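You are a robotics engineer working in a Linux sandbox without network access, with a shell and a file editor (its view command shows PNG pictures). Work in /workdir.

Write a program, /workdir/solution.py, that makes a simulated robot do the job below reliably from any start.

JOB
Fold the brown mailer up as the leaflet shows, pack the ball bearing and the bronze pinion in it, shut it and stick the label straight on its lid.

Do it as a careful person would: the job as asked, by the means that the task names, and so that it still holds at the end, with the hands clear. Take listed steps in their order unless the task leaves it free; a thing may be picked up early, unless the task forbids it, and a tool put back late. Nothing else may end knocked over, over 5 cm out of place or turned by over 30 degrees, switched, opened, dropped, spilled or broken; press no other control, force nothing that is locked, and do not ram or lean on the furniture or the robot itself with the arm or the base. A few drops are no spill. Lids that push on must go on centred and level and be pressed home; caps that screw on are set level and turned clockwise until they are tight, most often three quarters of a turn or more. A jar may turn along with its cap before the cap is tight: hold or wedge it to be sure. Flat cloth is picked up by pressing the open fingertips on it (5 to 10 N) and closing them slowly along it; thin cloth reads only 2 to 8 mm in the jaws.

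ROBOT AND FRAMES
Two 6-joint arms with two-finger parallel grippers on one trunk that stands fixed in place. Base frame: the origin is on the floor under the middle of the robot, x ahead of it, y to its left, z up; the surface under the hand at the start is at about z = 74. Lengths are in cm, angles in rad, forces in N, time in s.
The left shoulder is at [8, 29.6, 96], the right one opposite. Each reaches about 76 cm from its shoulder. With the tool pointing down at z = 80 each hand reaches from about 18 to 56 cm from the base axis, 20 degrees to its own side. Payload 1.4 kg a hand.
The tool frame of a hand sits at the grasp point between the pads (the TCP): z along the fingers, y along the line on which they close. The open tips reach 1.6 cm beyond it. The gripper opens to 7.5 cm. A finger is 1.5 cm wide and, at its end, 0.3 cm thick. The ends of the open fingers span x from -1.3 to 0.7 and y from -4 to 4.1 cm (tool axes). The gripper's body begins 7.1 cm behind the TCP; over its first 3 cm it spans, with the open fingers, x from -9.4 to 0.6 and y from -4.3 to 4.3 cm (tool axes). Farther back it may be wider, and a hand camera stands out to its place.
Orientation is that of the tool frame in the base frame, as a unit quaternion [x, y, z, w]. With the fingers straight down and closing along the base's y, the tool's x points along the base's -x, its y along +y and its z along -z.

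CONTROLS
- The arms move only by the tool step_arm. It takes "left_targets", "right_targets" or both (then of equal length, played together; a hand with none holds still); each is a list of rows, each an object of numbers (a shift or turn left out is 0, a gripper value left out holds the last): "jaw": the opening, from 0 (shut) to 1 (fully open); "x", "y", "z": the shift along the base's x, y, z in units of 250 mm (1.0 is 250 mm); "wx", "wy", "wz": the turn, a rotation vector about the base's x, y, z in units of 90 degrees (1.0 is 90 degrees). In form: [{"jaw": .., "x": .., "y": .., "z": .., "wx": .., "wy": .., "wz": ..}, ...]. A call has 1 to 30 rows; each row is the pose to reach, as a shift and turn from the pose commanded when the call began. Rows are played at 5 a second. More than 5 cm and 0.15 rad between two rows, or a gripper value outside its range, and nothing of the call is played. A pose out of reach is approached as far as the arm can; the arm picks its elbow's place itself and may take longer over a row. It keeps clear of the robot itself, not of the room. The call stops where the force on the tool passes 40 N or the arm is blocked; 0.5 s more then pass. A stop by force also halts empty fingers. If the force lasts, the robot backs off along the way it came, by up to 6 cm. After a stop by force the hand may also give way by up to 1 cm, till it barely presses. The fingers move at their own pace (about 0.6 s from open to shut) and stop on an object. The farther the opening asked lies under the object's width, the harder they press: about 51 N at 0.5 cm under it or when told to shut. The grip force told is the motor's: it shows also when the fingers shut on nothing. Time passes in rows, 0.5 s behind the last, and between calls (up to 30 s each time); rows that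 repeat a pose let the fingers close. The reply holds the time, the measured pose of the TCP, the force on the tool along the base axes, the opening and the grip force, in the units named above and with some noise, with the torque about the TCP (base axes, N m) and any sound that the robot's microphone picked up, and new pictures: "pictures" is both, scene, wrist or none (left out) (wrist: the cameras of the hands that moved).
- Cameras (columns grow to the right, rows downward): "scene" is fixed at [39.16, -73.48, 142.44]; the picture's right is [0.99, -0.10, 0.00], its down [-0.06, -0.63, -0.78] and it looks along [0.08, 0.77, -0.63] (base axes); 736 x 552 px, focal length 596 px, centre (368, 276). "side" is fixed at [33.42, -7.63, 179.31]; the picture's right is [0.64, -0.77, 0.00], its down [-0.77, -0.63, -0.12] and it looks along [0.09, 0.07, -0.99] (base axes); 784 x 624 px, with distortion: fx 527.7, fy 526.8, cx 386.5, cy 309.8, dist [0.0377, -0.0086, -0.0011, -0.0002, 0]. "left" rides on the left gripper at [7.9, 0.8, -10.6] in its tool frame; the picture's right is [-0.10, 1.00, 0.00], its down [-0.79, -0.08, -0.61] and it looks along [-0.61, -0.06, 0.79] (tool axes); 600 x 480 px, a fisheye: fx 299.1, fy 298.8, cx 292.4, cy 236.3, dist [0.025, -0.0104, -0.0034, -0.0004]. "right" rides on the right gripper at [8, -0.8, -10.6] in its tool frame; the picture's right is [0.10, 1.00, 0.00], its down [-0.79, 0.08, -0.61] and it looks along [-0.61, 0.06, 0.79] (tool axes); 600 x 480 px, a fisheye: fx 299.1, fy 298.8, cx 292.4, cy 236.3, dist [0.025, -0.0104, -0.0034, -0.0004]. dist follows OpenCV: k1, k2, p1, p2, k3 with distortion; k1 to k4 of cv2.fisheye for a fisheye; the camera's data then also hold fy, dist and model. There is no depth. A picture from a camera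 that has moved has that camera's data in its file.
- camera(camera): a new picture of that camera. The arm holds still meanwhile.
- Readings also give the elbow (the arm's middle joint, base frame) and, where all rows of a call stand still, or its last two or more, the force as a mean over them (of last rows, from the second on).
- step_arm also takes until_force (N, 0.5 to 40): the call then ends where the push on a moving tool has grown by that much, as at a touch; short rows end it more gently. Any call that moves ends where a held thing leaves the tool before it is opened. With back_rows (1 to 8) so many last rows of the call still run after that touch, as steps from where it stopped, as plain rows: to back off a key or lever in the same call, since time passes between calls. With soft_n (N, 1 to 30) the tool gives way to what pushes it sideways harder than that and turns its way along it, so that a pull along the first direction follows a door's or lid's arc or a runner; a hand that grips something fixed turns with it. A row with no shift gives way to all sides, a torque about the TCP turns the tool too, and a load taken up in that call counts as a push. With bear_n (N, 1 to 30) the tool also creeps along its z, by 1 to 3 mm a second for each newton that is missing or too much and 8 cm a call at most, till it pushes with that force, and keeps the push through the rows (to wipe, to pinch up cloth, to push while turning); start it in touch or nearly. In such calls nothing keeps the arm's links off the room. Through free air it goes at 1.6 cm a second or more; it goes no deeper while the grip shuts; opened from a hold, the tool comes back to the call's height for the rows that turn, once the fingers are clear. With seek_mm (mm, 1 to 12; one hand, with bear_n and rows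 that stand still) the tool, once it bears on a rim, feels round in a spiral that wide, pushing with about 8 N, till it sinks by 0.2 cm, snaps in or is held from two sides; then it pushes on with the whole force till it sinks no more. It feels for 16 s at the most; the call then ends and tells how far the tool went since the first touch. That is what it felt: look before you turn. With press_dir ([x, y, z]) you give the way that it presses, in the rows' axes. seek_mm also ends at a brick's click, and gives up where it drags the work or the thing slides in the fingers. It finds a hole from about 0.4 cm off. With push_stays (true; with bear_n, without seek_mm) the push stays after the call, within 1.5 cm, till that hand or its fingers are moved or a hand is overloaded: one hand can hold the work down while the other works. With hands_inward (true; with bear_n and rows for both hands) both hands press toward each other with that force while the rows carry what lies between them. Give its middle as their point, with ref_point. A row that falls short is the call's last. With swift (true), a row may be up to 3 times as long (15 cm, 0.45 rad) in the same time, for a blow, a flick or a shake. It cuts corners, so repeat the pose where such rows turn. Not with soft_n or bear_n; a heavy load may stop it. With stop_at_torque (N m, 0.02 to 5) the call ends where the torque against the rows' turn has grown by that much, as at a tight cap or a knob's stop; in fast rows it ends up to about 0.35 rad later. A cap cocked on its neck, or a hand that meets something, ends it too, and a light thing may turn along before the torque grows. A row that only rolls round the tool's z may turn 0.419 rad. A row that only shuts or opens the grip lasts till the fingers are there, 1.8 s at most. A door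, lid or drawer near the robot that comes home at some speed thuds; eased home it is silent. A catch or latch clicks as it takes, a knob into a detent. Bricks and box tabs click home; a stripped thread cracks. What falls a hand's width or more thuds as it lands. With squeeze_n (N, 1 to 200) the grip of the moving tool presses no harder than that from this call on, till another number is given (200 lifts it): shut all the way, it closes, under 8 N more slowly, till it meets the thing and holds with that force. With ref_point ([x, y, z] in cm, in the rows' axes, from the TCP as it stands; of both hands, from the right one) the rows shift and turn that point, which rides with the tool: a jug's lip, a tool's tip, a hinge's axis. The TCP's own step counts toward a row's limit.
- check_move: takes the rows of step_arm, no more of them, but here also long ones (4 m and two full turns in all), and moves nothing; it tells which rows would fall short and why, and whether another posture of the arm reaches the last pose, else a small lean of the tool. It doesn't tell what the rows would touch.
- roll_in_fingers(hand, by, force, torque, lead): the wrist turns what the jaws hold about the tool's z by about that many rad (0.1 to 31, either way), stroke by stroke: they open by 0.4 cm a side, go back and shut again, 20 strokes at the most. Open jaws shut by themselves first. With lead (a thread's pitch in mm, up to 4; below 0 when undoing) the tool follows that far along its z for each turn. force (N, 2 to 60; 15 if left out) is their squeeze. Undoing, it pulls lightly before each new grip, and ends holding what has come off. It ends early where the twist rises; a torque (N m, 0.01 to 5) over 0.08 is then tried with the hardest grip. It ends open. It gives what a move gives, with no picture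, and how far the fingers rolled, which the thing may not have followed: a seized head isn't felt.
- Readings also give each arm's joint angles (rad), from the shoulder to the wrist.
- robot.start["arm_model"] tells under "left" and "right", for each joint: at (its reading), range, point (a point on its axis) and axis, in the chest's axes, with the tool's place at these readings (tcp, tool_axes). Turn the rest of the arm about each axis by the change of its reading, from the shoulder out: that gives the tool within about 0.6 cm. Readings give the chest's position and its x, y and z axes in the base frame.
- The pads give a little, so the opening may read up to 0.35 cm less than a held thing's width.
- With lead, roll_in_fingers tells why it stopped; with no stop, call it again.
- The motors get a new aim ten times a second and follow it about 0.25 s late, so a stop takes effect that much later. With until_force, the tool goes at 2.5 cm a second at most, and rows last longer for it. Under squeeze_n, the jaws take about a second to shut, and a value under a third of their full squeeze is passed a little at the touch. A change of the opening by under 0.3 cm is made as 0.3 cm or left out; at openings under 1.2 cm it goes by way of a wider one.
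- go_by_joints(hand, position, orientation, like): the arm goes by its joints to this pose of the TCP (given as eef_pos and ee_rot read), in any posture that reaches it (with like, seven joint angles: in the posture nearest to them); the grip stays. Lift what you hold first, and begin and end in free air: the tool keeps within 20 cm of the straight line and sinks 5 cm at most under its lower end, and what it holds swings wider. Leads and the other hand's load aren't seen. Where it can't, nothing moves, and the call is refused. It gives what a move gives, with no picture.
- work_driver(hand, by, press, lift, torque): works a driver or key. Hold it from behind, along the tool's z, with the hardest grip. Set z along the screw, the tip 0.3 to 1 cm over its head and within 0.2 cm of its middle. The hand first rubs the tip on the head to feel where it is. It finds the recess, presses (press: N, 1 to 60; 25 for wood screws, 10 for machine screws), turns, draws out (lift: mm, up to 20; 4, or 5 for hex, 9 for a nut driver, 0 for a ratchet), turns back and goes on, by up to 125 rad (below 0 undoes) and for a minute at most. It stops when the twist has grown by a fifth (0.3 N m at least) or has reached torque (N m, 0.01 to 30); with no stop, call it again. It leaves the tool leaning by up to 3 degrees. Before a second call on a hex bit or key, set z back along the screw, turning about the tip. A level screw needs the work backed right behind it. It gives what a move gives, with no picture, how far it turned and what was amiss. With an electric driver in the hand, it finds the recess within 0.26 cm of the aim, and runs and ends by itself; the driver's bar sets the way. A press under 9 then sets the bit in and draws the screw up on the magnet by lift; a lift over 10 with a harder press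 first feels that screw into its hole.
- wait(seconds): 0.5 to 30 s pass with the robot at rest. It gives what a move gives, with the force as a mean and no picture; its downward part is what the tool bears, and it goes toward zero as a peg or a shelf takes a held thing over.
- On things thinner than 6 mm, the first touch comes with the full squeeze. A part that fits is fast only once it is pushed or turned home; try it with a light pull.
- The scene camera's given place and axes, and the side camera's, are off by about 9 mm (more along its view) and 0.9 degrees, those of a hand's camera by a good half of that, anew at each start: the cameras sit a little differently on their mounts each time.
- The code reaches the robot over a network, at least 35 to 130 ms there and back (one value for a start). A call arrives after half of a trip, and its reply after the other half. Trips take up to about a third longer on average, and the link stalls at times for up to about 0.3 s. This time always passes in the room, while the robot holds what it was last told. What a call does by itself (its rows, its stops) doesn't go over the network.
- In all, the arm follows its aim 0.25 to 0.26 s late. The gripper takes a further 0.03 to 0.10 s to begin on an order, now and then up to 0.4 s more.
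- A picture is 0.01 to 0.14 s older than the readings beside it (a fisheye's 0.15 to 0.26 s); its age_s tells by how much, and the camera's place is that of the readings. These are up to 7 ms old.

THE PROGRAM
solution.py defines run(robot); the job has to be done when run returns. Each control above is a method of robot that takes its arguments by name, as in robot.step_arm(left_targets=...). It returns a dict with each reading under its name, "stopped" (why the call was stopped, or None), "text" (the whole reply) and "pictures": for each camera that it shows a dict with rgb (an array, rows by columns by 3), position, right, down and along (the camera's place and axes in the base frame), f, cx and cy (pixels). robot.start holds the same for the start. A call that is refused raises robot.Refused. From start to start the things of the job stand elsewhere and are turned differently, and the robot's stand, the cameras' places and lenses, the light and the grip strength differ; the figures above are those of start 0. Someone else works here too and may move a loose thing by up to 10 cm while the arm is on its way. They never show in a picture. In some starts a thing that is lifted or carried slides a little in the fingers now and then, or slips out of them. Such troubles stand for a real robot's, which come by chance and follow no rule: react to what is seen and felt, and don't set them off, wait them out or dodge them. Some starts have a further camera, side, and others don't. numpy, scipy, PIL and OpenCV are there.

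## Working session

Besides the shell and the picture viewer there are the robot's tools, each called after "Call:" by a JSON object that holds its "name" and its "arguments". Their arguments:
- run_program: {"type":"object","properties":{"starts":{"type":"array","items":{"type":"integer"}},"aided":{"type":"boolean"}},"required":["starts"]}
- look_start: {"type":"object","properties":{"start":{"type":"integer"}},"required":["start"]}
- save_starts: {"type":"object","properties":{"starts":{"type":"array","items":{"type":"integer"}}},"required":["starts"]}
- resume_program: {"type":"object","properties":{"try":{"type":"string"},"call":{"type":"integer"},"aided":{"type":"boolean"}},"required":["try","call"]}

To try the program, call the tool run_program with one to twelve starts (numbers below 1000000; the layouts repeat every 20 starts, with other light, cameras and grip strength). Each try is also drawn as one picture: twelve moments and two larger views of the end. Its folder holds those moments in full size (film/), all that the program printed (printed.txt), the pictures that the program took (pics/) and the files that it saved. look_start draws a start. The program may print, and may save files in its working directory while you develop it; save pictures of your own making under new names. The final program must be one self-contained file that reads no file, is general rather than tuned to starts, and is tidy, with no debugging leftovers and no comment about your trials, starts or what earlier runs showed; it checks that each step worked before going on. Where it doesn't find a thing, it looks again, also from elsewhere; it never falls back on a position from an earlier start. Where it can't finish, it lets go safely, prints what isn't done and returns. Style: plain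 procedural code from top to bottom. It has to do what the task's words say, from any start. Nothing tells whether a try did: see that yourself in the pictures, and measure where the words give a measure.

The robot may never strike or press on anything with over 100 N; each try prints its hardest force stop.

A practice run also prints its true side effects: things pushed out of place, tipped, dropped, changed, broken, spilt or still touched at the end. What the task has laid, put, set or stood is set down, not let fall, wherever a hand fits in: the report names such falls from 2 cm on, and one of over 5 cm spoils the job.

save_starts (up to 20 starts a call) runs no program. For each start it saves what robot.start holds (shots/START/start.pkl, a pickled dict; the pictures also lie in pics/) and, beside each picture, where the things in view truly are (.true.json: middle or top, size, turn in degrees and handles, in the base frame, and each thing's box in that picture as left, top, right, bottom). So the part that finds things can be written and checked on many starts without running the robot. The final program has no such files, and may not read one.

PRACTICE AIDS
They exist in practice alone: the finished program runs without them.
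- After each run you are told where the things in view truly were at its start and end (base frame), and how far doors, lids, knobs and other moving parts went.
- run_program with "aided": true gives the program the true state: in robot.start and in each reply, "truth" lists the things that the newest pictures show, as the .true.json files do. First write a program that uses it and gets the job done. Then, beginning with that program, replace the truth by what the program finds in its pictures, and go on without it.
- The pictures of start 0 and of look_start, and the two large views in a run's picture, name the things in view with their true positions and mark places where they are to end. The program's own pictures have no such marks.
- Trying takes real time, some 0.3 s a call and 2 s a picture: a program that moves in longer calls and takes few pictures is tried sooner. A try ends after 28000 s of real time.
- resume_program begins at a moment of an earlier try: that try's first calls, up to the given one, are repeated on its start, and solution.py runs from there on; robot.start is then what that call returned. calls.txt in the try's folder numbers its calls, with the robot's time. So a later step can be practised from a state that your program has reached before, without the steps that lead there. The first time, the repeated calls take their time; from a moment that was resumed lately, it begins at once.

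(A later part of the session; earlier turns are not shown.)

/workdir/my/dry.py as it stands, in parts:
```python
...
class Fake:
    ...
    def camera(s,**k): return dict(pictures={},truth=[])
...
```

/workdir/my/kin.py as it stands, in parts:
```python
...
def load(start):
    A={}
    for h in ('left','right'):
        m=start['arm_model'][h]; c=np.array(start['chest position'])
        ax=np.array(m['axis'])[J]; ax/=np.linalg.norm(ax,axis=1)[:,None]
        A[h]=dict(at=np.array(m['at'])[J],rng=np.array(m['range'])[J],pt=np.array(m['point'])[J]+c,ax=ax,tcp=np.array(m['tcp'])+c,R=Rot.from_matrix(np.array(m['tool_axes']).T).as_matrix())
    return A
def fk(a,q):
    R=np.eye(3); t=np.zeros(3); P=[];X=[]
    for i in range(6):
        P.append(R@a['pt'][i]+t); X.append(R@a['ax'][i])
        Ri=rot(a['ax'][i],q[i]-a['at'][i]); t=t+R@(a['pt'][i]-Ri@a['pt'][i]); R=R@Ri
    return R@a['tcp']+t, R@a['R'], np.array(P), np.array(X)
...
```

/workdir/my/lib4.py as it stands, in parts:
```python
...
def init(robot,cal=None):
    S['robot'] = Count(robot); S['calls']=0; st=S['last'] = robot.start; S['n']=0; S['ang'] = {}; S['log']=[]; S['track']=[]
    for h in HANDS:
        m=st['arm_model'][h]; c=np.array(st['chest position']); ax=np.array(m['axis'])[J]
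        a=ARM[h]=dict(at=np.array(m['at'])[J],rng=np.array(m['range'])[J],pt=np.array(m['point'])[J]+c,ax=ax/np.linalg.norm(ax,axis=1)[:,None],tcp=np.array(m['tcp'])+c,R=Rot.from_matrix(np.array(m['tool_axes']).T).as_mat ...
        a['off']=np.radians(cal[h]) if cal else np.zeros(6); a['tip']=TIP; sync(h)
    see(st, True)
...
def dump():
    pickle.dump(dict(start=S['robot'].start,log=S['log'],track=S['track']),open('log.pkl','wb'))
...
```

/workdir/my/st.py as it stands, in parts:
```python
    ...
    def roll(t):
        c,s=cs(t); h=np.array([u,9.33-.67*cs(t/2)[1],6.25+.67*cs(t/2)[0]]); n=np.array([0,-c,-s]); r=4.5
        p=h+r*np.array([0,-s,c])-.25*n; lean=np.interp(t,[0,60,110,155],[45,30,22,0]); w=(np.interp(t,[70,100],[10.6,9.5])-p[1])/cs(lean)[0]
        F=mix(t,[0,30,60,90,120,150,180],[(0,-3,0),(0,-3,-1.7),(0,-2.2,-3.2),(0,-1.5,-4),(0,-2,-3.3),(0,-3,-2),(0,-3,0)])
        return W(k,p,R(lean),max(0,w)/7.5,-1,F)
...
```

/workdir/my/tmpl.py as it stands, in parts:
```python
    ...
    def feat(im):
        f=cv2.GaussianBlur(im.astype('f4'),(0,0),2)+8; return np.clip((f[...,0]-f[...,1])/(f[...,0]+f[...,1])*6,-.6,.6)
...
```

Call:
{"name": "run_program", "arguments": {"starts": [2,7,16,11], "aided": true}}

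```text
start 2: the program ran to its end; ended at 123 s after 53 calls; force stops 0; side effects: none; picture: runs/055_start2/film.png
truly, at the start (base frame, cm): brown mailer middle [43.0, -0.7, 74.1], turned -83.0 degrees; ball bearing middle [45.4, 35.4, 76.0], turned -93.0 degrees; brown mailer inside top [43.4, -0.7, 74.3], turned -83.0 degrees; bronze pinion middle [55.4, 35.0, 76.0], turned -93.0 degrees; label middle [47.3, -33.3, 81.5], turned -70.0 degrees; brown mailer right front ear middle [35.6, -13.3, 74.1], turned to -0.0 degrees (shut 90.0, open 0.0); brown mailer front wall middle [34.1, -1.8, 74.1], turned to 0.0 degrees (shut 90.0, open 0.0); brown mailer right outer wall middle [44.4, -13.0, 74.1], turned to -0.0 degrees (shut 90.0, open 0.0); brown mailer right wall top middle [44.8, -16.4, 74.1], turned to 0.0 degrees (shut 90.0, open 0.0); brown mailer right inner wall middle [45.2, -19.7, 74.1], turned to 0.0 degrees (shut 90.0, open 0.0); brown mailer left front ear middle [32.9, 9.8, 74.1], turned to -0.0 degrees (shut 90.0, open 0.0); brown mailer right back ear middle [53.1, -11.2, 74.1], turned to 0.0 degrees (shut 90.0, open 0.0); brown mailer back wall middle [51.9, 0.3, 74.1], turned to -0.0 degrees (shut 90.0, open 0.0); brown mailer left outer wall middle [41.5, 11.6, 74.1], turned to -0.0 degrees (shut 90.0, open 0.0); label feeder middle [51.5, -31.7, 77.7], turned -70.0 degrees; brown mailer left wall top middle [41.1, 15.0, 74.1], turned to 0.0 degrees (shut 90.0, open 0.0)
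truly, at the end (base frame, cm): brown mailer middle [43.0, -0.7, 74.1], turned -83.0 degrees; ball bearing middle [45.4, 35.4, 76.0], turned -93.0 degrees; brown mailer inside top [43.4, -0.7, 74.3], turned -83.0 degrees; bronze pinion middle [55.4, 35.0, 76.0], turned -93.0 degrees; label middle [47.3, -33.3, 81.5], turned -70.0 degrees; brown mailer right inner wall middle [45.2, -19.7, 74.1], turned to 0.0 degrees (shut 90.0, open 0.0); brown mailer right front ear middle [35.6, -13.3, 74.1], turned to -0.0 degrees (shut 90.0, open 0.0); brown mailer left inner wall middle [40.7, 18.3, 74.1], turned to 0.0 degrees (shut 90.0, open 0.0); label feeder middle [51.5, -31.7, 77.7], turned -70.0 degrees; brown mailer right wall top middle [44.8, -16.4, 74.1], turned to 0.0 degrees (shut 90.0, open 0.0); parts board middle [50.4, 35.2, 74.6], turned -93.0 degrees; brown mailer left wall top middle [41.1, 15.0, 74.1], turned to 0.0 degrees (shut 90.0, open 0.0); brown mailer right outer wall middle [44.4, -13.0, 74.1], turned to -0.0 degrees (shut 90.0, open 0.0); brown mailer left outer wall middle [41.5, 11.6, 74.1], turned to -0.0 degrees (shut 90.0, open 0.0); brown mailer left front ear middle [32.9, 9.8, 74.1], turned to -0.0 degrees (shut 90.0, open 0.0); brown mailer right back ear middle [53.1, -11.2, 74.1], turned to 0.0 degrees (shut 90.0, open 0.0)
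truly, parts that move: brown mailer right front ear turns from 90 (shut) to 0 (open) degrees: -0 at the start, -0 to -0 on the way, -0 at the end; brown mailer front wall turns from 90 (shut) to 0 (open) degrees: 0 at the start, 0 to 0 on the way, 0 at the end; brown mailer right outer wall turns from 90 (shut) to 0 (open) degrees: -0 at the start, -0 to -0 on the way, -0 at the end; brown mailer right wall top turns from 90 (shut) to 0 (open) degrees: 0 at the start, 0 to 0 on the way, 0 at the end; brown mailer right inner wall turns from 90 (shut) to 0 (open) degrees: 0 at the start, 0 to 0 on the way, 0 at the end; brown mailer left front ear turns from 90 (shut) to 0 (open) degrees: -0 at the start, -0 to -0 on the way, -0 at the end; brown mailer right back ear turns from 90 (shut) to 0 (open) degrees: 0 at the start, 0 to 0 on the way, 0 at the end; brown mailer back wall turns from 90 (shut) to 0 (open) degrees: -0 at the start, -0 to -0 on the way, -0 at the end

start 7: the program ran to its end; ended at 125 s after 53 calls; force stops 0; side effects: none; picture: runs/055_start7/film.png
truly, at the start (base frame, cm): brown mailer middle [44.5, 2.5, 74.1], turned -85.0 degrees; ball bearing middle [45.0, 35.5, 76.0], turned -90.0 degrees; brown mailer inside top [44.9, 2.6, 74.3], turned -85.0 degrees; bronze pinion middle [55.0, 35.5, 76.0], turned -90.0 degrees; label middle [50.0, -26.7, 81.5], turned -120.0 degrees; brown mailer right front ear middle [36.8, -9.8, 74.1], turned to -0.0 degrees (shut 90.0, open 0.0); brown mailer front wall middle [35.6, 1.7, 74.1], turned to 0.0 degrees (shut 90.0, open 0.0); brown mailer right outer wall middle [45.7, -9.8, 74.1], turned to -0.0 degrees (shut 90.0, open 0.0); brown mailer left front ear middle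 [34.6, 13.3, 74.1], turned to -0.0 degrees (shut 90.0, open 0.0); brown mailer right wall top middle [46.0, -13.2, 74.1], turned to 0.0 degrees (shut 90.0, open 0.0); brown mailer left inner wall middle [42.7, 21.6, 74.1], turned to 0.0 degrees (shut 90.0, open 0.0); brown mailer left wall top middle [43.0, 18.3, 74.1], turned to 0.0 degrees (shut 90.0, open 0.0); brown mailer right inner wall middle [46.3, -16.5, 74.1], turned to 0.0 degrees (shut 90.0, open 0.0); brown mailer left outer wall middle [43.3, 14.9, 74.1], turned to -0.0 degrees (shut 90.0, open 0.0); brown mailer right back ear middle [54.4, -8.2, 74.1], turned to 0.0 degrees (shut 90.0, open 0.0); parts board middle [50.0, 35.5, 74.6], turned -90.0 degrees
truly, at the end (base frame, cm): brown mailer middle [44.5, 2.5, 74.1], turned -85.0 degrees; ball bearing middle [45.0, 35.5, 76.0], turned -90.0 degrees; brown mailer inside top [44.9, 2.6, 74.3], turned -85.0 degrees; bronze pinion middle [55.0, 35.5, 76.0], turned -90.0 degrees; label middle [50.0, -26.7, 81.5], turned -120.0 degrees; brown mailer left inner wall middle [42.7, 21.6, 74.1], turned to 0.0 degrees (shut 90.0, open 0.0); brown mailer left wall top middle [43.0, 18.3, 74.1], turned to 0.0 degrees (shut 90.0, open 0.0); brown mailer right inner wall middle [46.3, -16.5, 74.1], turned to 0.0 degrees (shut 90.0, open 0.0); label feeder middle [53.9, -29.0, 77.7], turned -120.0 degrees; parts board middle [50.0, 35.5, 74.6], turned -90.0 degrees; brown mailer right front ear middle [36.8, -9.8, 74.1], turned to -0.0 degrees (shut 90.0, open 0.0); brown mailer left front ear middle [34.6, 13.3, 74.1], turned to -0.0 degrees (shut 90.0, open 0.0); brown mailer right wall top middle [46.0, -13.2, 74.1], turned to 0.0 degrees (shut 90.0, open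 0.0); brown mailer left outer wall middle [43.3, 14.9, 74.1], turned to -0.0 degrees (shut 90.0, open 0.0); brown mailer right outer wall middle [45.7, -9.8, 74.1], turned to -0.0 degrees (shut 90.0, open 0.0); brown mailer left back ear middle [52.2, 14.9, 74.1], turned to 0.0 degrees (shut 90.0, open 0.0)
truly, parts that move: brown mailer right front ear turns from 90 (shut) to 0 (open) degrees: -0 at the start, -0 to -0 on the way, -0 at the end; brown mailer front wall turns from 90 (shut) to 0 (open) degrees: 0 at the start, 0 to 0 on the way, 0 at the end; brown mailer right outer wall turns from 90 (shut) to 0 (open) degrees: -0 at the start, -0 to -0 on the way, -0 at the end; brown mailer left front ear turns from 90 (shut) to 0 (open) degrees: -0 at the start, -0 to -0 on the way, -0 at the end; brown mailer right wall top turns from 90 (shut) to 0 (open) degrees: 0 at the start, 0 to 0 on the way, 0 at the end; brown mailer left inner wall turns from 90 (shut) to 0 (open) degrees: 0 at the start, 0 to 0 on the way, 0 at the end; brown mailer left wall top turns from 90 (shut) to 0 (open) degrees: 0 at the start, 0 to 0 on the way, 0 at the end; brown mailer right inner wall turns from 90 (shut) to 0 (open) degrees: 0 at the start, 0 to 0 on the way, 0 at the end

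start 16: the program ran to its end; ended at 125 s after 53 calls; force stops 0; side effects: none; picture: runs/055_start16/film.png
truly, at the start (base frame, cm): brown mailer middle [42.6, 3.3, 74.1], turned -94.0 degrees; ball bearing middle [45.0, 33.8, 76.0], turned -92.0 degrees; brown mailer inside top [43.0, 3.3, 74.3], turned -94.0 degrees; bronze pinion middle [55.0, 33.5, 76.0], turned -92.0 degrees; label middle [47.9, -30.0, 81.5], turned -58.0 degrees; brown mailer right front ear middle [33.0, -7.7, 74.1], turned to -0.0 degrees (shut 90.0, open 0.0); brown mailer front wall middle [33.7, 3.9, 74.1], turned to 0.0 degrees (shut 90.0, open 0.0); brown mailer right outer wall middle [41.8, -9.1, 74.1], turned to -0.0 degrees (shut 90.0, open 0.0); brown mailer right wall top middle [41.6, -12.4, 74.1], turned to 0.0 degrees (shut 90.0, open 0.0); brown mailer right inner wall middle [41.3, -15.8, 74.1], turned to 0.0 degrees (shut 90.0, open 0.0); brown mailer left front ear middle [34.6, 15.5, 74.1], turned to -0.0 degrees (shut 90.0, open 0.0); brown mailer right back ear middle [50.6, -8.9, 74.1], turned to 0.0 degrees (shut 90.0, open 0.0); brown mailer back wall middle [51.6, 2.7, 74.1], turned to -0.0 degrees (shut 90.0, open 0.0); brown mailer left outer wall middle [43.4, 15.7, 74.1], turned to -0.0 degrees (shut 90.0, open 0.0); brown mailer left wall top middle [43.7, 19.1, 74.1], turned to 0.0 degrees (shut 90.0, open 0.0); label feeder middle [51.8, -27.6, 77.7], turned -58.0 degrees
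truly, at the end (base frame, cm): brown mailer middle [42.6, 3.3, 74.1], turned -94.0 degrees; ball bearing middle [45.0, 33.8, 76.0], turned -92.0 degrees; brown mailer inside top [43.0, 3.3, 74.3], turned -94.0 degrees; bronze pinion middle [55.0, 33.5, 76.0], turned -92.0 degrees; label middle [47.9, -30.0, 81.5], turned -58.0 degrees; brown mailer left inner wall middle [43.9, 22.4, 74.1], turned to 0.0 degrees (shut 90.0, open 0.0); brown mailer right inner wall middle [41.3, -15.8, 74.1], turned to 0.0 degrees (shut 90.0, open 0.0); label feeder middle [51.8, -27.6, 77.7], turned -58.0 degrees; brown mailer left wall top middle [43.7, 19.1, 74.1], turned to 0.0 degrees (shut 90.0, open 0.0); brown mailer left front ear middle [34.6, 15.5, 74.1], turned to -0.0 degrees (shut 90.0, open 0.0); brown mailer right wall top middle [41.6, -12.4, 74.1], turned to 0.0 degrees (shut 90.0, open 0.0); parts board middle [50.0, 33.7, 74.6], turned -92.0 degrees; brown mailer left outer wall middle [43.4, 15.7, 74.1], turned to -0.0 degrees (shut 90.0, open 0.0); brown mailer right front ear middle [33.0, -7.7, 74.1], turned to -0.0 degrees (shut 90.0, open 0.0); brown mailer right outer wall middle [41.8, -9.1, 74.1], turned to -0.0 degrees (shut 90.0, open 0.0); brown mailer right back ear middle [50.6, -8.9, 74.1], turned to 0.0 degrees (shut 90.0, open 0.0)
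truly, parts that move: brown mailer right front ear turns from 90 (shut) to 0 (open) degrees: -0 at the start, -0 to -0 on the way, -0 at the end; brown mailer front wall turns from 90 (shut) to 0 (open) degrees: 0 at the start, 0 to 0 on the way, 0 at the end; brown mailer right outer wall turns from 90 (shut) to 0 (open) degrees: -0 at the start, -0 to -0 on the way, -0 at the end; brown mailer right wall top turns from 90 (shut) to 0 (open) degrees: 0 at the start, 0 to 0 on the way, 0 at the end; brown mailer right inner wall turns from 90 (shut) to 0 (open) degrees: 0 at the start, 0 to 0 on the way, 0 at the end; brown mailer left front ear turns from 90 (shut) to 0 (open) degrees: -0 at the start, -0 to -0 on the way, -0 at the end; brown mailer right back ear turns from 90 (shut) to 0 (open) degrees: 0 at the start, 0 to 0 on the way, 0 at the end; brown mailer back wall turns from 90 (shut) to 0 (open) degrees: -0 at the start, -0 to -0 on the way, -0 at the end

start 11: the program ran to its end; ended at 124 s after 53 calls; force stops 0; side effects: none; picture: runs/055_start11/film.png
truly, at the start (base frame, cm): brown mailer middle [45.1, 0.6, 74.1], turned -75.0 degrees; ball bearing middle [45.1, 33.4, 76.0], turned -85.0 degrees; brown mailer inside top [45.5, 0.7, 74.3], turned -75.0 degrees; bronze pinion middle [55.0, 34.2, 76.0], turned -85.0 degrees; label middle [46.7, -30.0, 81.5], turned -78.0 degrees; brown mailer front wall middle [36.5, -1.7, 74.1], turned to 0.0 degrees (shut 90.0, open 0.0); brown mailer right front ear middle [39.6, -12.9, 74.1], turned to -0.0 degrees (shut 90.0, open 0.0); brown mailer right outer wall middle [48.4, -11.4, 74.1], turned to -0.0 degrees (shut 90.0, open 0.0); brown mailer left front ear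 middle [33.6, 9.5, 74.1], turned to -0.0 degrees (shut 90.0, open 0.0); brown mailer right wall top middle [49.2, -14.6, 74.1], turned to 0.0 degrees (shut 90.0, open 0.0); brown mailer right inner wall middle [50.1, -17.9, 74.1], turned to 0.0 degrees (shut 90.0, open 0.0); brown mailer left outer wall middle [41.9, 12.6, 74.1], turned to -0.0 degrees (shut 90.0, open 0.0); brown mailer back wall middle [53.8, 2.9, 74.1], turned to -0.0 degrees (shut 90.0, open 0.0); brown mailer right back ear middle [56.7, -8.3, 74.1], turned to 0.0 degrees (shut 90.0, open 0.0); brown mailer left wall top middle [41.0, 15.8, 74.1], turned to 0.0 degrees (shut 90.0, open 0.0); label feeder middle [51.1, -29.0, 77.7], turned -78.0 degrees
truly, at the end (base frame, cm): brown mailer middle [45.1, 0.6, 74.1], turned -75.0 degrees; ball bearing middle [45.1, 33.4, 76.0], turned -85.0 degrees; brown mailer inside top [45.5, 0.7, 74.3], turned -75.0 degrees; bronze pinion middle [55.0, 34.2, 76.0], turned -85.0 degrees; label middle [46.7, -30.0, 81.5], turned -78.0 degrees; brown mailer left inner wall middle [40.1, 19.1, 74.1], turned to 0.0 degrees (shut 90.0, open 0.0); label feeder middle [51.1, -29.0, 77.7], turned -78.0 degrees; brown mailer right front ear middle [39.6, -12.9, 74.1], turned to -0.0 degrees (shut 90.0, open 0.0); parts board middle [50.0, 33.8, 74.6], turned -85.0 degrees; brown mailer left wall top middle [41.0, 15.8, 74.1], turned to 0.0 degrees (shut 90.0, open 0.0); brown mailer right inner wall middle [50.1, -17.9, 74.1], turned to 0.0 degrees (shut 90.0, open 0.0); brown mailer right wall top middle [49.2, -14.6, 74.1], turned to 0.0 degrees (shut 90.0, open 0.0); brown mailer left outer wall middle [41.9, 12.6, 74.1], turned to -0.0 degrees (shut 90.0, open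 0.0); brown mailer right outer wall middle [48.4, -11.4, 74.1], turned to -0.0 degrees (shut 90.0, open 0.0); brown mailer left front ear middle [33.6, 9.5, 74.1], turned to -0.0 degrees (shut 90.0, open 0.0); brown mailer left back ear middle [50.6, 14.1, 74.1], turned to 0.0 degrees (shut 90.0, open 0.0)
truly, parts that move: brown mailer front wall turns from 90 (shut) to 0 (open) degrees: 0 at the start, 0 to 0 on the way, 0 at the end; brown mailer right front ear turns from 90 (shut) to 0 (open) degrees: -0 at the start, -0 to -0 on the way, -0 at the end; brown mailer right outer wall turns from 90 (shut) to 0 (open) degrees: -0 at the start, -0 to -0 on the way, -0 at the end; brown mailer left front ear turns from 90 (shut) to 0 (open) degrees: -0 at the start, -0 to -0 on the way, -0 at the end; brown mailer right wall top turns from 90 (shut) to 0 (open) degrees: 0 at the start, 0 to 0 on the way, 0 at the end; brown mailer right inner wall turns from 90 (shut) to 0 (open) degrees: 0 at the start, 0 to 0 on the way, 0 at the end; brown mailer left outer wall turns from 90 (shut) to 0 (open) degrees: -0 at the start, -0 to -0 on the way, -0 at the end; brown mailer back wall turns from 90 (shut) to 0 (open) degrees: -0 at the start, -0 to -0 on the way, -0 at the end
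```

```bash
cd /workdir && cd my && cat > p0.py <<'E'
"""Folds the brown mailer, packs the bearing and the pinion, shuts it and labels it.

Lengths are in cm, forces in N and angles in degrees, joint angles aside. The box frame sits in the
middle of the mailer's base: u points to the lid, v to the left and z up from the table.
"""
import re

import cv2
import numpy as np
from scipy.optimize import least_squares
from scipy.spatial.transform import Rotation

TABLE = 74.0
CARD = 0.28
HAND = {1: 'left', -1: 'right'}
MIRROR = np.diag([1.0, -1.0, 1.0])

STATE = {}
ARM = {}


# ---------------------------------------------------------------- geometry

def cs(angle):
    return np.cos(np.radians(angle)), np.sin(np.radians(angle))


def turn(axis, angle):
    c, s = cs(angle)
    K = np.array([[0, -axis[2], axis[1]], [axis[2], 0, -axis[0]], [-axis[1], axis[0], 0]])
    return np.eye(3) + s * K + (1 - c) * K @ K


def rx(angle):
    return turn((1, 0, 0), angle)


def ry(angle):
    return turn((0, 1, 0), angle)


def rz(angle):
    return turn((0, 0, 1), angle)


def rotvec(R):
    return Rotation.from_matrix(R).as_rotvec()


def matrix(vector):
    return cv2.Rodrigues(np.asarray(vector, float))[0]


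def blend(x, knots, rows):
    return np.array([np.interp(x, knots, column) for column in np.array(rows, float).T])


def aimed(azimuth, tilt, roll=0):
    """Tool orientation: the fingers tilt from straight down toward the azimuth."""
    return rz(azimuth) @ ry(-tilt) @ np.diag([-1.0, 1.0, -1.0]) @ rz(roll)


def astride(pitch, lean=0):
    """Tool orientation that pinches a panel standing at this pitch, leaning in from the left."""
    return aimed(0, 90 - pitch, 90) @ ry(-lean)


E
cat > p2.py <<'E'
# ---------------------------------------------------------------- the mailer's shape

def make_panels():
    """Each panel's parent, hinge point, hinge axis and outline on the flat blank."""
    def mirrored(points):
        return [(u, -v) for u, v in points[::-1]]

    middle = {
        'base': (None, 0, 0, [(-5.9, 9.33), (5.9, 9.33)]),
        'front': ('base', -5.9, 1, [(-11, .01), (-11.3, .8), (-12, 1.15), (-12, 9), (-5.9, 9)]),
        'back': ('base', 5.9, -1, [(5.9, 9), (11.96, 9)]),
        'lid': ('back', 11.96, -1, [(11.96, 8.23), (23.4, 8.23)]),
        'tuck': ('lid', 23.4, -1, [(23.4, 7.7), (26.7, 7.7), (27.8, 7.4), (28.6, 6.6), (28.9, 5.5)])}
    sides = {
        'front ear': ('front', 9, [(-11.8, 9), (-11.6, 12), (-10.2, 14.3), (-6.2, 14.3), (-6.2, 9)]),
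        'back ear': ('back', 9, [(6.2, 9), (6.2, 14.3), (10.2, 14.3), (11.6, 12), (11.8, 9)]),
        'outer wall': ('base', 9.33, [(-6, 9.33), (-6, 15.44), (6, 15.44), (6, 9.33)]),
        'wall top': ('outer wall', 15.44, [(-5.65, 15.44), (-5.65, 16.11), (5.65, 16.11), (5.65, 15.44)]),
        'inner wall': ('wall top', 16.11, [(-5.65, 16.11), (-5.3, 22), (5.3, 22), (5.65, 16.11)]),
        'wing': ('lid', 8.23, [(12.3, 8.23), (12.9, 9.8), (14.3, 11.4), (17.1, 13.4), (21.1, 13.4),
                               (22.8, 8.23)])}
    panels = {name: (parent, (u, 0, 0), (0, sign, 0), half + mirrored(half))
              for name, (parent, u, sign, half) in middle.items()}
    for k, side in HAND.items():
        for name, (parent, v, outline) in sides.items():
            parent = parent if parent in middle else f'{side} {parent}'
            panels[f'{side} {name}'] = (parent, (0, k * v, 0), (k, 0, 0), outline if k > 0 else mirrored(outline))
    return panels


def rim_points(outline, step=0.5):
    corners = np.array(outline, float)
    points = []
    for a, b in zip(corners, np.roll(corners, -1, 0)):
        count = max(1, round(np.linalg.norm(b - a) / step))
        points += [a + (b - a) * i / count for i in range(count)]
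    return np.array(points)


def face_points(outline, step=1.2):
    grid = np.mgrid[-12.3:29:step, -21.6:22:step].reshape(2, -1).T
    return grid[[cv2.pointPolygonTest(np.float32(outline), tuple(p), False) > 0 for p in grid]]


PANELS = make_panels()
RIMS = {name: rim_points(panel[3]) for name, panel in PANELS.items()}
FACES = {name: face_points(panel[3]) for name, panel in PANELS.items()}


def frames(box, folds):
    """For each panel, the turn and shift that take it from the flat blank to its place."""
    placed = {'base': (rz(box[2]), np.array([box[0], box[1], TABLE + CARD / 2]))}
    for name, (parent, point, axis, _) in PANELS.items():
        if parent:
            R, t = placed[parent]
            fold = turn(axis, folds.get(name, 0))
            placed[name] = (R @ fold, t + R @ (point - fold @ point))
    return placed


def place(frame, points):
    return points @ frame[0][:, :2].T + frame[1]


# ---------------------------------------------------------------- pictures

def make_view(picture):
    """A picture with its camera and its colour maps, balanced on the green table top."""
    view = {key: picture.get(key) for key in ('f', 'cx', 'cy', 'dist', 'model')}
    view['fy'] = picture.get('fy') or picture['f']
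    view['p'] = np.array(picture['position'], float)
    view['R'] = Rotation.from_matrix(np.array([picture[key] for key in ('right', 'down', 'along')]).T).as_matrix()
    rgb = view['rgb'] = cv2.GaussianBlur(picture['rgb'].astype('f4'), (0, 0), 0.8)
    red, yellow = np.log((rgb[..., 0] + 6) / (rgb[..., 1] + 6)), np.log((rgb[..., 1] + 6) / (rgb[..., 2] + 6))
    table = (red < -0.07) & (yellow > 0.08) & (rgb[..., 1] > 60)
    red -= np.median(red[table]) if table.any() else -0.18
    yellow -= np.median(yellow[table]) if table.any() else 0.26
    view['red'], view['yellow'], view['warm'] = red, yellow, rgb[..., 0] - rgb[..., 1]
    view['table'] = ((red < 0.11) & (yellow > -0.12) & (rgb[..., 1] > 30)).astype('f4')
    view['card'] = ((red > 0.28) & (red < 0.75) & (yellow > -0.02)).astype('f4')
    return view


def project(view, points):
    x, y, z = np.moveaxis((points - view['p']) @ view['R'], -1, 0)
    k = view['dist']
    if view['model'] == 'fisheye':
        r = np.maximum(np.hypot(x, y), 1e-9)
        t = np.arctan2(r, z)
        s = np.minimum(t, 1.2) ** 2
        scale = t * (1 + s * (k[0] + s * (k[1] + s * (k[2] + s * k[3])))) / r
        x, y = x * scale, y * scale
    else:
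        x, y = x / z, y / z
        if k is not None:
            s = np.minimum(x * x + y * y, 2)
            scale = 1 + s * (k[0] + s * (k[1] + s * k[4]))
            x, y = (x * scale + 2 * k[2] * x * y + k[3] * (s + 2 * x * x),
                    y * scale + 2 * k[3] * x * y + k[2] * (s + 2 * y * y))
    return np.stack([view['cx'] + view['f'] * x, view['cy'] + view['fy'] * y], -1)


def sample(image, pixels):
    pixels = np.asarray(pixels, 'f4')
    values = cv2.remap(image, pixels.reshape(len(pixels), -1, 2), None, cv2.INTER_LINEAR)
    return values.reshape(pixels.shape[:-1] + image.shape[2:])


def silhouette(view, placed):
    mask = np.zeros(view['red'].shape, np.uint8)
    for name, frame in placed.items():
        for side in (-0.5, 0.5):
            pixels = project(view, place(frame, RIMS[name]) + side * CARD * frame[0][:, 2])
            cv2.fillPoly(mask, [np.int32(pixels * 16)], 1, shift=4)
    return mask.astype('f4')


def slopes(view, points, normals):
    """How far each point's image moves along its normal per cm that the point moves."""
    moved = project(view, points[:, None] + 0.01 * np.eye(3)) - project(view, points)[:, None]
    return (moved * normals[:, None]).sum(-1) / 0.01


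def strongest(response, offsets, reach, least):
    """For each row of responses, the offset of the best peak near zero, and whether there is one."""
    weighed = response * np.exp(-0.5 * (offsets / reach) ** 2)
    rows, best = np.arange(len(response)), np.clip(weighed.argmax(1), 1, len(offsets) - 2)
    before, peak, after = (response[rows, best + i] for i in (-1, 0, 1))
    shift = np.clip(0.5 * (before - after) / np.minimum(before - 2 * peak + after, -1e-6), -1, 1)
    return offsets[best] + shift * (offsets[1] - offsets[0]), weighed[rows, best] > least


def card_edges(view, placed, reach):
    """Matches the mailer's silhouette with edges between card and table, up to reach pixels away.

    Returns the matched points, their panels, their slopes and how far outward each edge lies.
    """
    owner = np.repeat(np.arange(len(RIMS)), [len(rim) for rim in RIMS.values()])
    a = np.concatenate([place(placed[name], rim) for name, rim in RIMS.items()])
    b = np.concatenate([place(placed[name], np.roll(rim, -1, 0)) for name, rim in RIMS.items()])
    faces = np.array([frame[0][:, 2] for frame in placed.values()])[owner]
    points, along = (a + b) / 2, project(view, b) - project(view, a)
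    length = np.linalg.norm(along, axis=1)
    normals = along[:, ::-1] * [1, -1] / np.maximum(length, 1e-9)[:, None]
    mask, pixels = silhouette(view, placed), project(view, points)
    gap = np.abs((slopes(view, points, normals) * faces).sum(1))[:, None] * CARD / 2 + 1.6
    ahead, behind = (sample(mask, pixels + side * gap * normals) for side in (1, -1))
    normals *= np.sign(behind - ahead)[:, None]
    points += faces * np.sign((slopes(view, points, normals) * faces).sum(1))[:, None] * CARD / 2
    keep = (np.minimum(ahead, behind) < 0.3) & (np.maximum(ahead, behind) > 0.7) & (length > 0.3)
    if not keep.any():
        return points[keep], owner[keep], points[keep], length[keep]
    points, normals, owner = points[keep], normals[keep], owner[keep]
    offsets = np.arange(-reach - 5, reach + 5.1, 0.5)
    line = project(view, points)[:, None] + offsets[:, None] * normals[:, None]
    warm, card, table = (sample(view[key], line) for key in ('warm', 'card', 'table'))
    response = (warm[:, 4:-8] - warm[:, 8:-4]) * (card[:, :-12] > 0.3) * (table[:, 12:] > 0.3)
    errors, found = strongest(response, offsets[6:-6], reach, 7)
    return points[found], owner[found], slopes(view, points, normals)[found], errors[found]


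def robust_step(jacobian, errors, scale, prior, pull=0):
    """A least-squares step that ignores outliers; also its information matrix and the weights."""
    step = np.zeros(jacobian.shape[1])
    for widen in (4, 3, 2, 1, 1, 1):
        weights = 1 / (1 + ((errors - jacobian @ step) / (scale * widen)) ** 2) ** 2
        information = (jacobian.T * weights) @ jacobian
        step = np.linalg.solve(information + prior, (jacobian.T * weights) @ errors + pull)
    return step, information, weights


def align(view, placed, reaches):
    """Moves the view's camera till the mailer's outline fits; returns how well that fixes the camera."""
    for reach in reaches:
        points, _, slope, errors = card_edges(view, placed, reach)
        jacobian = -np.c_[slope, np.cross(points - view['p'], slope)]
        step, information, weights = robust_step(jacobian, errors, max(reach / 4, 0.8),
                                                 np.diag([1, 1, 1, 100, 100, 100]) * reach)
        view['p'], view['R'] = view['p'] + step[:3], matrix(step[3:]) @ view['R']
    return information, weights.sum()


def search(views, box, folds, rounds):
    """The pose near box at which the mailer covers the most card and the least table."""
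    placed = frames((0, 0, 0), folds)
    cloud = np.concatenate([place(placed[name], face) for name, face in FACES.items()])
    for shift, count, angle, turns in rounds:
        grid = np.mgrid[-count:count + 1, -count:count + 1, 0:1].reshape(3, -1).T * shift + [box[0], box[1], 0]
        best = []
        for yaw in box[2] + np.arange(-turns, turns + 1) * angle:
            points = grid[:, None] + cloud @ rz(yaw).T
            score = sum(sample(0.5 * view['card'] - view['table'], project(view, points)).mean(1) for view in views)
            best.append((score.max(), *grid[score.argmax(), :2], yaw))
        box = np.array(max(best)[1:])
    return box


E
cat > t23.py <<'E'
exec(open('p0.py').read()+open('p2.py').read())
import pickle,json,glob,time
np.set_printoptions(precision=2,suppress=True,linewidth=200)
for n in range(0,20):
    s=pickle.load(open(f'../shots/{n}/start.pkl','rb')); m=[t for f in glob.glob(f'../shots/{n}/pics/*.true.json') for t in json.load(open(f))['things'] if t['name']=='brown mailer'][0]
    true=np.array([*m['centre'][:2],m['yaw']+90]); t0=time.time()
    V=[make_view(s['pictures'][c]) for c in('scene','side')]
    b=search(V[:1],(43,2,0),{},[(2.5,7,10,6),(.8,3,3,3),(.3,2,1,2)]); o=[]
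    for v in V:
        p0=v['p'].copy(); H,w=align(v,frames(true,{}),(12,8,5,3,2,2)); e=card_edges(v,frames(true,{}),2)[3]; o+=[(v['p']-p0).round(1),round(w),np.median(e).round(2),np.median(abs(e)).round(2)]
    print(n,(b-true).round(1),*o,round(time.time()-t0,1))
E
python3 t23.py
```

```text
0 [0.4 2.1 0. ] [-0.6 -1.1  0.6] 222 -0.01 0.22 [ 0.4 -0.1 -0.2] 187 0.02 0.24 0.4
1 [0.  0.4 0. ] [-1.  -1.6 -0. ] 210 0.05 0.22 [0.7 1.5 0.5] 229 0.05 0.19 0.3
2 [-1.4 -2.9  0. ] [0.8 0.3 0.1] 245 -0.01 0.18 [ 0.  -1.5  0. ] 185 0.02 0.21 0.2
3 [-1.1  1.  -1. ] [ 0.9 -0.4 -0.7] 272 -0.02 0.17 [-0.2  0.5  0.2] 243 0.01 0.15 0.2
4 [ 0.8 -0.1  1. ] [-0.3  0.5  0.5] 258 -0.03 0.22 [-0.8 -0.  -0.4] 171 0.02 0.22 0.2
5 [-1.4  0.8 -1. ] [ 0.4  0.2 -0.7] 225 0.01 0.22 [-0.3 -1.4  0.2] 156 0.04 0.25 0.2
6 [1.7 0.2 0. ] [ 0.2 -0.4  0.2] 226 0.01 0.22 [ 0.5  1.  -0.4] 199 0.02 0.25 0.2
7 [1.3 2.5 0. ] [-1.1 -0.1 -0.5] 244 -0.02 0.2 [-0.1 -1.2  0.2] 172 0.02 0.23 0.2
8 [-0.3  1.4  1. ] [ 1.  -2.4  0.9] 247 -0.02 0.23 [-0.8 -0.2 -1.2] 195 0.02 0.24 0.3
9 [-2.2  0.6  1. ] [-0.1 -1.4  1.2] 233 0.02 0.2 [-0.9 -0.6 -1.6] 207 0.02 0.23 0.2
10 [-0.2 -1.   0. ] [-0.3  0.2 -0.4] 240 0.04 0.21 [ 1.4 -0.3 -1.3] 235 0.05 0.26 0.2
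11 [-0.4  2.   0. ] [-0.8 -0.  -0.1] 225 -0.03 0.19 [-0.2 -0.9 -0.9] 203 0.05 0.27 0.2
12 [ 0.1 -1.6  0. ] [ 0.4 -0.3 -0.7] 245 0.02 0.21 [ 0.7 -0.9 -0.5] 232 0.06 0.23 0.2
13 [-1.  -1.5  0. ] [0.3 1.3 0.4] 248 -0.01 0.22 [-0.2 -1.1 -0.1] 209 0.04 0.2 0.2
14 [0.9 2.  0. ] [ 0.4 -0.8  1.4] 253 0.01 0.21 [-0.2 -1.3  0.4] 229 0.03 0.19 0.2
15 [1.1 1.2 1. ] [ 0.8 -1.2  0.2] 248 0.01 0.25 [ 1.4 -0.5 -0.8] 238 0.04 0.21 0.2
16 [-1.   0.3  0. ] [-0.4  0.7 -0.7] 234 0.01 0.22 [-1.  -0.5 -0.6] 191 0.02 0.33 0.2
17 [1.3 0.6 0. ] [-0.7 -2.1 -0.6] 175 0.06 0.19 [ 0.5  0.7 -0.6] 202 0.03 0.21 0.2
18 [0.2 1.7 1. ] [ 0.7 -2.1 -1.7] 256 0.03 0.19 [-0.6 -0.3 -0.9] 141 0.04 0.25 0.2
19 [ 0.8  0.  -1. ] [-0.9 -0.5  0.7] 260 0.02 0.21 [-0.6 -0.7 -1.2] 191 0.01 0.19 0.2
```

```bash
cd /workdir/my && cat > t24.py <<'E'
exec(open('p0.py').read()+open('p2.py').read())
import pickle,json,glob,time,kin
OUT={}
for n in(2,7,16,11):
    d=pickle.load(open(f'../runs/055_start{n}/log.pkl','rb')); A=kin.load(d['start']); m=[t for t in d['start']['truth'] if t['name']=='brown mailer'][0]
    true=np.array([*m['centre'][:2],m['yaw']+90]); rec=[]; off={h:np.radians([-.5,1.4,-1.5,2.4,0,0]) for h in A}
    for r in d['log']:
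        for h,pic in r['pictures'].items():
            if h not in A: continue
            q=np.array(r[h+'_joint angles'])[kin.J]; v=make_view(pic); p0,R0=v['p'].copy(),v['R'].copy()
            a,b=kin.fk(A[h],q),kin.fk(A[h],q+off[h]); D=b[1]@a[1].T; v['p']=b[0]+D@(p0-a[0]); v['R']=D@R0
            H,w=align(v,frames(true,{}),(30,24,18,12,8,5,3,3,2,2)); e=card_edges(v,frames(true,{}),2)[3]
            rec.append(dict(h=h,q=q,way=r['way'][h],p0=p0,R0=R0,p=v['p'],R=v['R'],H=H,w=w,e=np.median(abs(e))))
    OUT[n]=(A,true,rec); print(n,[round(r['w']) for r in rec],np.max([r['e'] for r in rec]))
pickle.dump(OUT,open('rec55.pkl','wb'))
E
python3 t24.py
cat > t25.py <<'E'
from kin import *
from scipy.optimize import least_squares
import sys
OUT=pickle.load(open('rec55.pkl','rb'))
def torque(a,q):
    p,R,P,X=fk(a,q); g=np.array([0,0,-1.])
    ms=[(1.4,(P[1]+P[2])/2,1),(1.0,(P[2]+P[3])/2,2),(.45,P[3]*.3+P[4]*.7,3),(.4,P[5],4),(.75,p+R@[-2.5,0,-10],5)]
    return np.array([sum(m*9.81*X[j]@np.cross(c-P[j],g)/100 for m,c,k in ms if k>=j) for j in range(6)])
def prep(n):
    A,true,rec=OUT[n]
    for r in rec:
        a=A[r['h']]; r['tau']=torque(a,r['q']); r['fk']=fk(a,r['q']); C=np.linalg.inv(r['H']+1e-3*np.eye(6))*1.0+np.diag([.03**2]*3+[np.radians(.05)**2]*3); r['L']=np.linalg.cholesky(np.linalg.inv(C)).T
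    return A,true,[r for r in rec if r['w']>30]
def err(a,r,dq,mount,box,true):
    p0,R0=r['fk'][:2]; p1,R1=fk(a,r['q']+np.radians(dq))[:2]; D=R1@R0.T
    p=p1+D@(r['p0']-p0)+R1@mount[:3]; R=Rot.from_rotvec(R1@np.radians(mount[3:])).as_matrix()@D@r['R0']
    c=np.r_[true[:2],0]; Z=rz(box[2]); pm=Z@(r['p']-c)+c+np.r_[box[:2],0]; Rm=Z@r['R']; w=Rot.from_matrix(Rm@R.T).as_rotvec()
    return np.r_[pm-p,w],pm-p+np.cross(w,p1+R1@TIP-p)
TIP=np.array([0,0,1.6])
def fit(n,feat,nf,sig):
    A,true,rec=prep(n); N=12+nf
    def E(x): return [err(A[r['h']],r,y[:6]+feat(r,y[12:]),y[6:12],x[:3],true) for r in rec for y in [x[3:3+N] if r['h']=='left' else x[3+N:]]]
    def f(x): return np.r_[np.concatenate([r['L']@e[0] for r,e in zip(rec,E(x))]),x/np.r_[.04,.04,.4,np.tile(np.r_[[3.]*6,[.4]*3,[.4]*3,sig],2)]]
    s=least_squares(f,np.zeros(3+2*N),loss='soft_l1',f_scale=2); x=s.x; e=E(x)
    return x,np.array([t[1] for t in e]),np.degrees([t[0][3:] for t in e]),rec
if __name__=='__main__':
  for name,feat,nf,sig in(('const',lambda r,y:0,0,[]),
    ('way',lambda r,y:y*r['way'],6,[1]*6),
    ('sag',lambda r,y:y*r['tau']+np.r_[y[0]*r['way'][0],0,0,0,0,0],6,[1,1,1,3,3,3]),
    ('sag+sign',lambda r,y:y[:6]*r['tau']+np.r_[y[0]*r['way'][0],0,0,0,y[6:8]*np.tanh(r['tau'][4:]/.04)],8,[1,1,1,3,3,3,1,1])):
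    print(name)
    for n in OUT:
        x,t,w,rec=fit(n,feat,nf,sig); N=12+nf
        print(n,'tip rms',np.sqrt((t**2).mean(0)),'max %.2f'%np.linalg.norm(t,axis=1).max(),'rot %.2f'%np.sqrt((w**2).mean()),'' if nf==0 else (x[15:15+nf],x[15+N:]))
E
python3 t25.py | sed 's/array//g'
```

```text
2 [155, 142, 138, 69, 179, 182, 197, 164, 162, 42, 99, 158, 163, 135, 152, 173, 143, 130, 146, 81, 97, 178, 166, 205, 186, 134, 136, 79, 162, 164, 183, 123, 147, 117, 94, 126, 167, 188, 88, 126, 142, 117, 128, 82, 102, 118, 161, 180] 0.3913472592830658
7 [194, 162, 119, 131, 181, 164, 183, 151, 136, 117, 95, 134, 157, 179, 135, 173, 133, 118, 129, 70, 141, 159, 146, 199, 190, 160, 124, 140, 178, 195, 197, 169, 140, 151, 95, 144, 158, 205, 143, 172, 148, 126, 141, 96, 161, 173, 163, 192] 0.38322167843580246
16 [187, 142, 141, 130, 162, 181, 186, 155, 101, 125, 85, 142, 185, 204, 149, 176, 140, 121, 135, 92, 156, 173, 162, 194, 191, 150, 126, 133, 162, 156, 198, 161, 137, 104, 86, 148, 182, 188, 130, 174, 128, 126, 141, 79, 161, 179, 150, 189] 0.37329982221126556
11 [204, 193, 153, 133, 175, 166, 192, 176, 156, 132, 94, 156, 179, 199, 144, 193, 139, 129, 140, 92, 157, 168, 160, 210, 205, 187, 150, 146, 166, 176, 199, 160, 157, 149, 96, 136, 145, 203, 143, 146, 137, 128, 135, 109, 140, 141, 171, 196] 0.4106858819723129
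const
2 tip rms [0.13 0.16 0.11] max 0.52 rot 0.22 
7 tip rms [0.13 0.16 0.14] max 0.56 rot 0.26 
16 tip rms [0.13 0.16 0.12] max 0.47 rot 0.24 
11 tip rms [0.12 0.16 0.12] max 0.48 rot 0.23 
way
2 tip rms [0.12 0.14 0.1 ] max 0.47 rot 0.21 (([-0.17, -0.08, -0.08, -0.1 , -0.05, -0.01]), ([-0.17, -0.05, -0.04,  0.02, -0.06, -0.02]))
7 tip rms [0.11 0.16 0.13] max 0.58 rot 0.24 (([-0.21, -0.06, -0.08, -0.07, -0.08, -0.06]), ([-0.19, -0.05, -0.06, -0.06, -0.08, -0.01]))
16 tip rms [0.11 0.14 0.11] max 0.38 rot 0.22 (([-0.21, -0.07, -0.08, -0.08, -0.14, -0.03]), ([-0.17, -0.06, -0.02, -0.05, -0.09, -0.03]))
11 tip rms [0.1  0.14 0.11] max 0.57 rot 0.21 (([-0.19, -0.04, -0.08, -0.09, -0.11, -0.03]), ([-0.18, -0.05, -0.06, -0.02, -0.07, -0.01]))
sag
2 tip rms [0.11 0.14 0.1 ] max 0.51 rot 0.21 (([-0.15,  0.02,  0.03,  0.42,  0.27, -0.76]), ([-0.15,  0.03,  0.01,  0.14,  0.45, -0.72]))
7 tip rms [0.12 0.16 0.13] max 0.63 rot 0.24 (([-0.15,  0.08,  0.04,  0.47,  0.3 , -0.24]), ([-0.16,  0.02,  0.  ,  0.23,  0.53, -1.17]))
16 tip rms [0.11 0.15 0.11] max 0.36 rot 0.21 (([-0.15,  0.03,  0.02,  0.34,  0.47, -1.1 ]), ([-0.13,  0.03, -0.03,  0.29,  0.52, -1.02]))
11 tip rms [0.11 0.14 0.11] max 0.54 rot 0.19 (([-0.15,  0.05, -0.  ,  0.35,  0.61, -1.08]), ([-0.15,  0.05, -0.01,  0.25,  0.61, -1.16]))
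sag+sign
2 tip rms [0.11 0.14 0.1 ] max 0.49 rot 0.21 (([-0.15,  0.02,  0.03,  0.42,  0.04, -1.74,  0.08,  0.1 ]), ([-0.15,  0.03,  0.  ,  0.14,  0.18, -2.55,  0.08,  0.19]))
7 tip rms [0.12 0.16 0.13] max 0.64 rot 0.23 (([-0.15,  0.08,  0.03,  0.46,  0.24, -4.15,  0.01,  0.39]), ([-0.16,  0.02, -0.  ,  0.23,  0.31, -2.58,  0.06,  0.14]))
16 tip rms [0.11 0.15 0.11] max 0.37 rot 0.21 (([-0.15,  0.03,  0.02,  0.34,  0.11, -2.37,  0.11,  0.13]), ([-0.13,  0.03, -0.03,  0.29,  0.14, -2.59,  0.11,  0.17]))
11 tip rms [0.11 0.14 0.11] max 0.55 rot 0.19 (([-0.15,  0.05, -0.  ,  0.35,  0.54, -1.77,  0.02,  0.07]), ([-0.15,  0.05, -0.01,  0.26,  0.12, -1.1 ,  0.15, -0.01]))
```

```bash
cd /workdir/my && cat > t26.py <<'E'
from t25 import *
R={n:fit(n,lambda r,y:y[:6]*r['tau']+np.r_[y[0]*r['way'][0],0,0,0,0,0],6,[1,1,1,3,3,3]) for n in OUT}
for n in R: print(n,R[n][0][:3],R[n][0][3:15],R[n][0][21:33])
T=np.array([R[n][1] for n in R]); Wd=np.array([R[n][2] for n in R]); rec=R[2][3]
for i in range(0,48): print(i,rec[i]['h'][0],np.degrees(rec[i]['q']).round().astype(int),(T[:,i].mean(0)*10).round(1),(T[:,i].std(0)*10).round(1),Wd[:,i].mean(0).round(2),Wd[:,i].std(0).max().round(2)) if i<24 or abs(T[:,i].mean(0)).max()>.2 else 0
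print('syst',np.sqrt((T.mean(0)**2).mean(0)),'rand',np.sqrt(T.var(0).mean(0)))
E
python3 t26.py
```

```text
2 [-0.66  0.07 -0.37] [ 0.47 -0.15 -0.1   1.39  1.74 -0.64 -0.22 -0.41  0.31  0.32  0.31  0.08] [ 0.27 -0.33  0.46  1.24  1.54  1.58  0.55  0.3   0.75 -0.16 -0.3   0.01]
7 [-0.94  0.39  0.96] [-1.27 -0.44 -0.06  2.92 -0.97 -1.4  -0.4  -0.08 -0.04 -0.5  -0.15  0.04] [ 0.27  0.32 -0.08  1.78 -0.18 -0.75  0.4   0.26 -0.07  0.29  0.01 -0.09]
16 [-0.4  -0.01  0.27] [-0.18 -0.12 -0.09  1.17  0.63  0.21  0.69  0.32 -0.27 -0.09 -0.3  -0.07] [ 0.28  0.02  0.01  1.1   0.83 -1.68  0.17  0.37  0.12 -0.17 -0.36 -0.12]
11 [0.62 0.03 0.02] [ 0.6  -0.61 -0.05 -1.27  2.45  3.27  0.6  -0.35 -0.48  0.01 -0.24  0.03] [ 0.27 -1.04  0.9  -2.29  0.72 -2.3   0.45  0.22 -0.66 -0.4  -0.38 -0.09]
0 l [ 34  14 104  40  94  12] [-1.3 -0.9 -0.3] [0.6 0.1 0.1] [ 0.16 -0.14 -0.03] 0.15
1 l [ 32  24 118  14 103  30] [-1.  -1.1  1.1] [0.3 0.8 1. ] [-0.04 -0.04 -0.04] 0.03
2 l [ 37  20 137 -23 117  26] [-0.  -0.2 -0.6] [0.3 0.6 0.3] [-0.05 -0.11 -0.08] 0.06
3 l [ 35  12 142 -39 112  11] [-0.3 -1.3 -0.6] [0.8 1.7 1. ] [ 0.11 -0.12 -0.13] 0.35
4 l [ 16  16 131 -24  61 -19] [0.5 1.1 0.9] [0.6 0.3 0.2] [-0.1   0.   -0.23] 0.11
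5 l [ 11  27 107  28  34 -71] [ 1.3 -0.1  1.2] [0.3 0.3 0.3] [-0.05  0.15  0.09] 0.11
6 l [  2   8 141  -7  51  25] [-0.8 -0.6  0.8] [1.2 0.4 0.4] [-0.16 -0.18 -0.11] 0.2
7 l [ 38  26 108  20  89  -2] [ 0.3  0.3 -0.3] [0.1 0.3 0.1] [ 0.1  -0.03  0.04] 0.04
8 l [ 19  21 142 -32  74  31] [ 0.1 -0.6  0.9] [0.5 0.8 0.6] [ 0.2  -0.2  -0.13] 0.2
9 l [22 40 98 24 55 26] [0.2 1.2 0.2] [0.5 1.7 0.4] [ 0.21 -0.19  0.11] 0.24
10 l [ 7 69 42 42 41 17] [-1.   1.5  1.2] [1.8 1.9 0.3] [0.16 0.19 0.14] 0.2
11 l [ 26  53  51  76  58 -16] [ 2.  -1.8 -0.4] [0.7 0.4 0.4] [0.27 0.02 0.17] 0.21
12 l [ 19  31 105  30  73  21] [-0.  -0.2  0.2] [0.2 0.2 0.4] [0.04 0.15 0.02] 0.08
13 l [ 33  14 107  36  91   2] [-0.3 -1.2 -0.6] [0.3 0.5 0.4] [ 0.06 -0.11  0.17] 0.13
14 l [ 31  15 130   8  60 -53] [1.4 1.3 0.2] [0.1 1.4 0.5] [0.31 0.09 0.15] 0.17
15 l [ 63  19 127  17 116 -32] [ 0.9 -0.2 -2.1] [0.5 0.5 0.7] [ 0.56 -0.24  0.23] 0.13
16 l [ 46  13 156 -48  92 -61] [ 0.4  0.4 -0.4] [0.5 0.9 0.9] [ 0.2  -0.05  0.03] 0.16
17 l [ 16  37  82  51  30 -59] [0.6 1.4 0.7] [1.2 0.4 0.7] [ 0.14  0.03 -0.13] 0.13
18 l [ 28  34  72  53  57 -57] [ 0.3 -0.1 -0.1] [0.6 0.6 0.3] [ 0.18  0.2  -0.09] 0.11
19 l [ 36  42 131 -75  89 -83] [-0.7  1.1  0.5] [1.4 0.5 0.3] [-0.1   0.17 -0.57] 0.25
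20 l [ 61  30 129 -25 140 -51] [ 0.4 -0.3 -1.9] [0.5 0.5 0.5] [ 0.41 -0.22 -0.22] 0.17
21 l [  18   17  151  -48   62 -106] [-0.2 -1.2  0.9] [0.4 0.8 0.4] [0.01 0.09 0.1 ] 0.08
22 l [  23   10  133   -2   73 -112] [ 0.1 -2.2  0.9] [0.1 0.9 0.5] [ 0.04 -0.02  0.11] 0.11
23 l [ 33  14 104  41  94  12] [-0.5 -0.8 -0.2] [0.3 0.2 0.2] [ 0.27 -0.19  0.06] 0.1
29 r [ 16  28 107  19  35 -62] [ 1.8 -0.4  2.3] [0.5 1.  0.4] [-0.02  0.2   0.08] 0.15
33 r [26 43 94 22 56 32] [ 2.  -2.5  0.1] [0.3 1.1 0.2] [ 0.04 -0.05 -0.03] 0.2
38 r [ 37  19 125   7  62 -47] [ 1.7 -2.8  1. ] [0.4 1.2 0.5] [-0.3   0.05  0.03] 0.12
41 r [ 21  37  82  42  32 -50] [ 1.8 -2.3  1.5] [0.4 0.5 0.7] [0.03 0.05 0.25] 0.11
46 r [  30   13  129   -3   77 -106] [-0.8  2.5  1.1] [0.3 1.4 0.4] [-0.09 -0.07 -0.13] 0.11
syst [0.09 0.12 0.1 ] rand [0.07 0.08 0.06]
```

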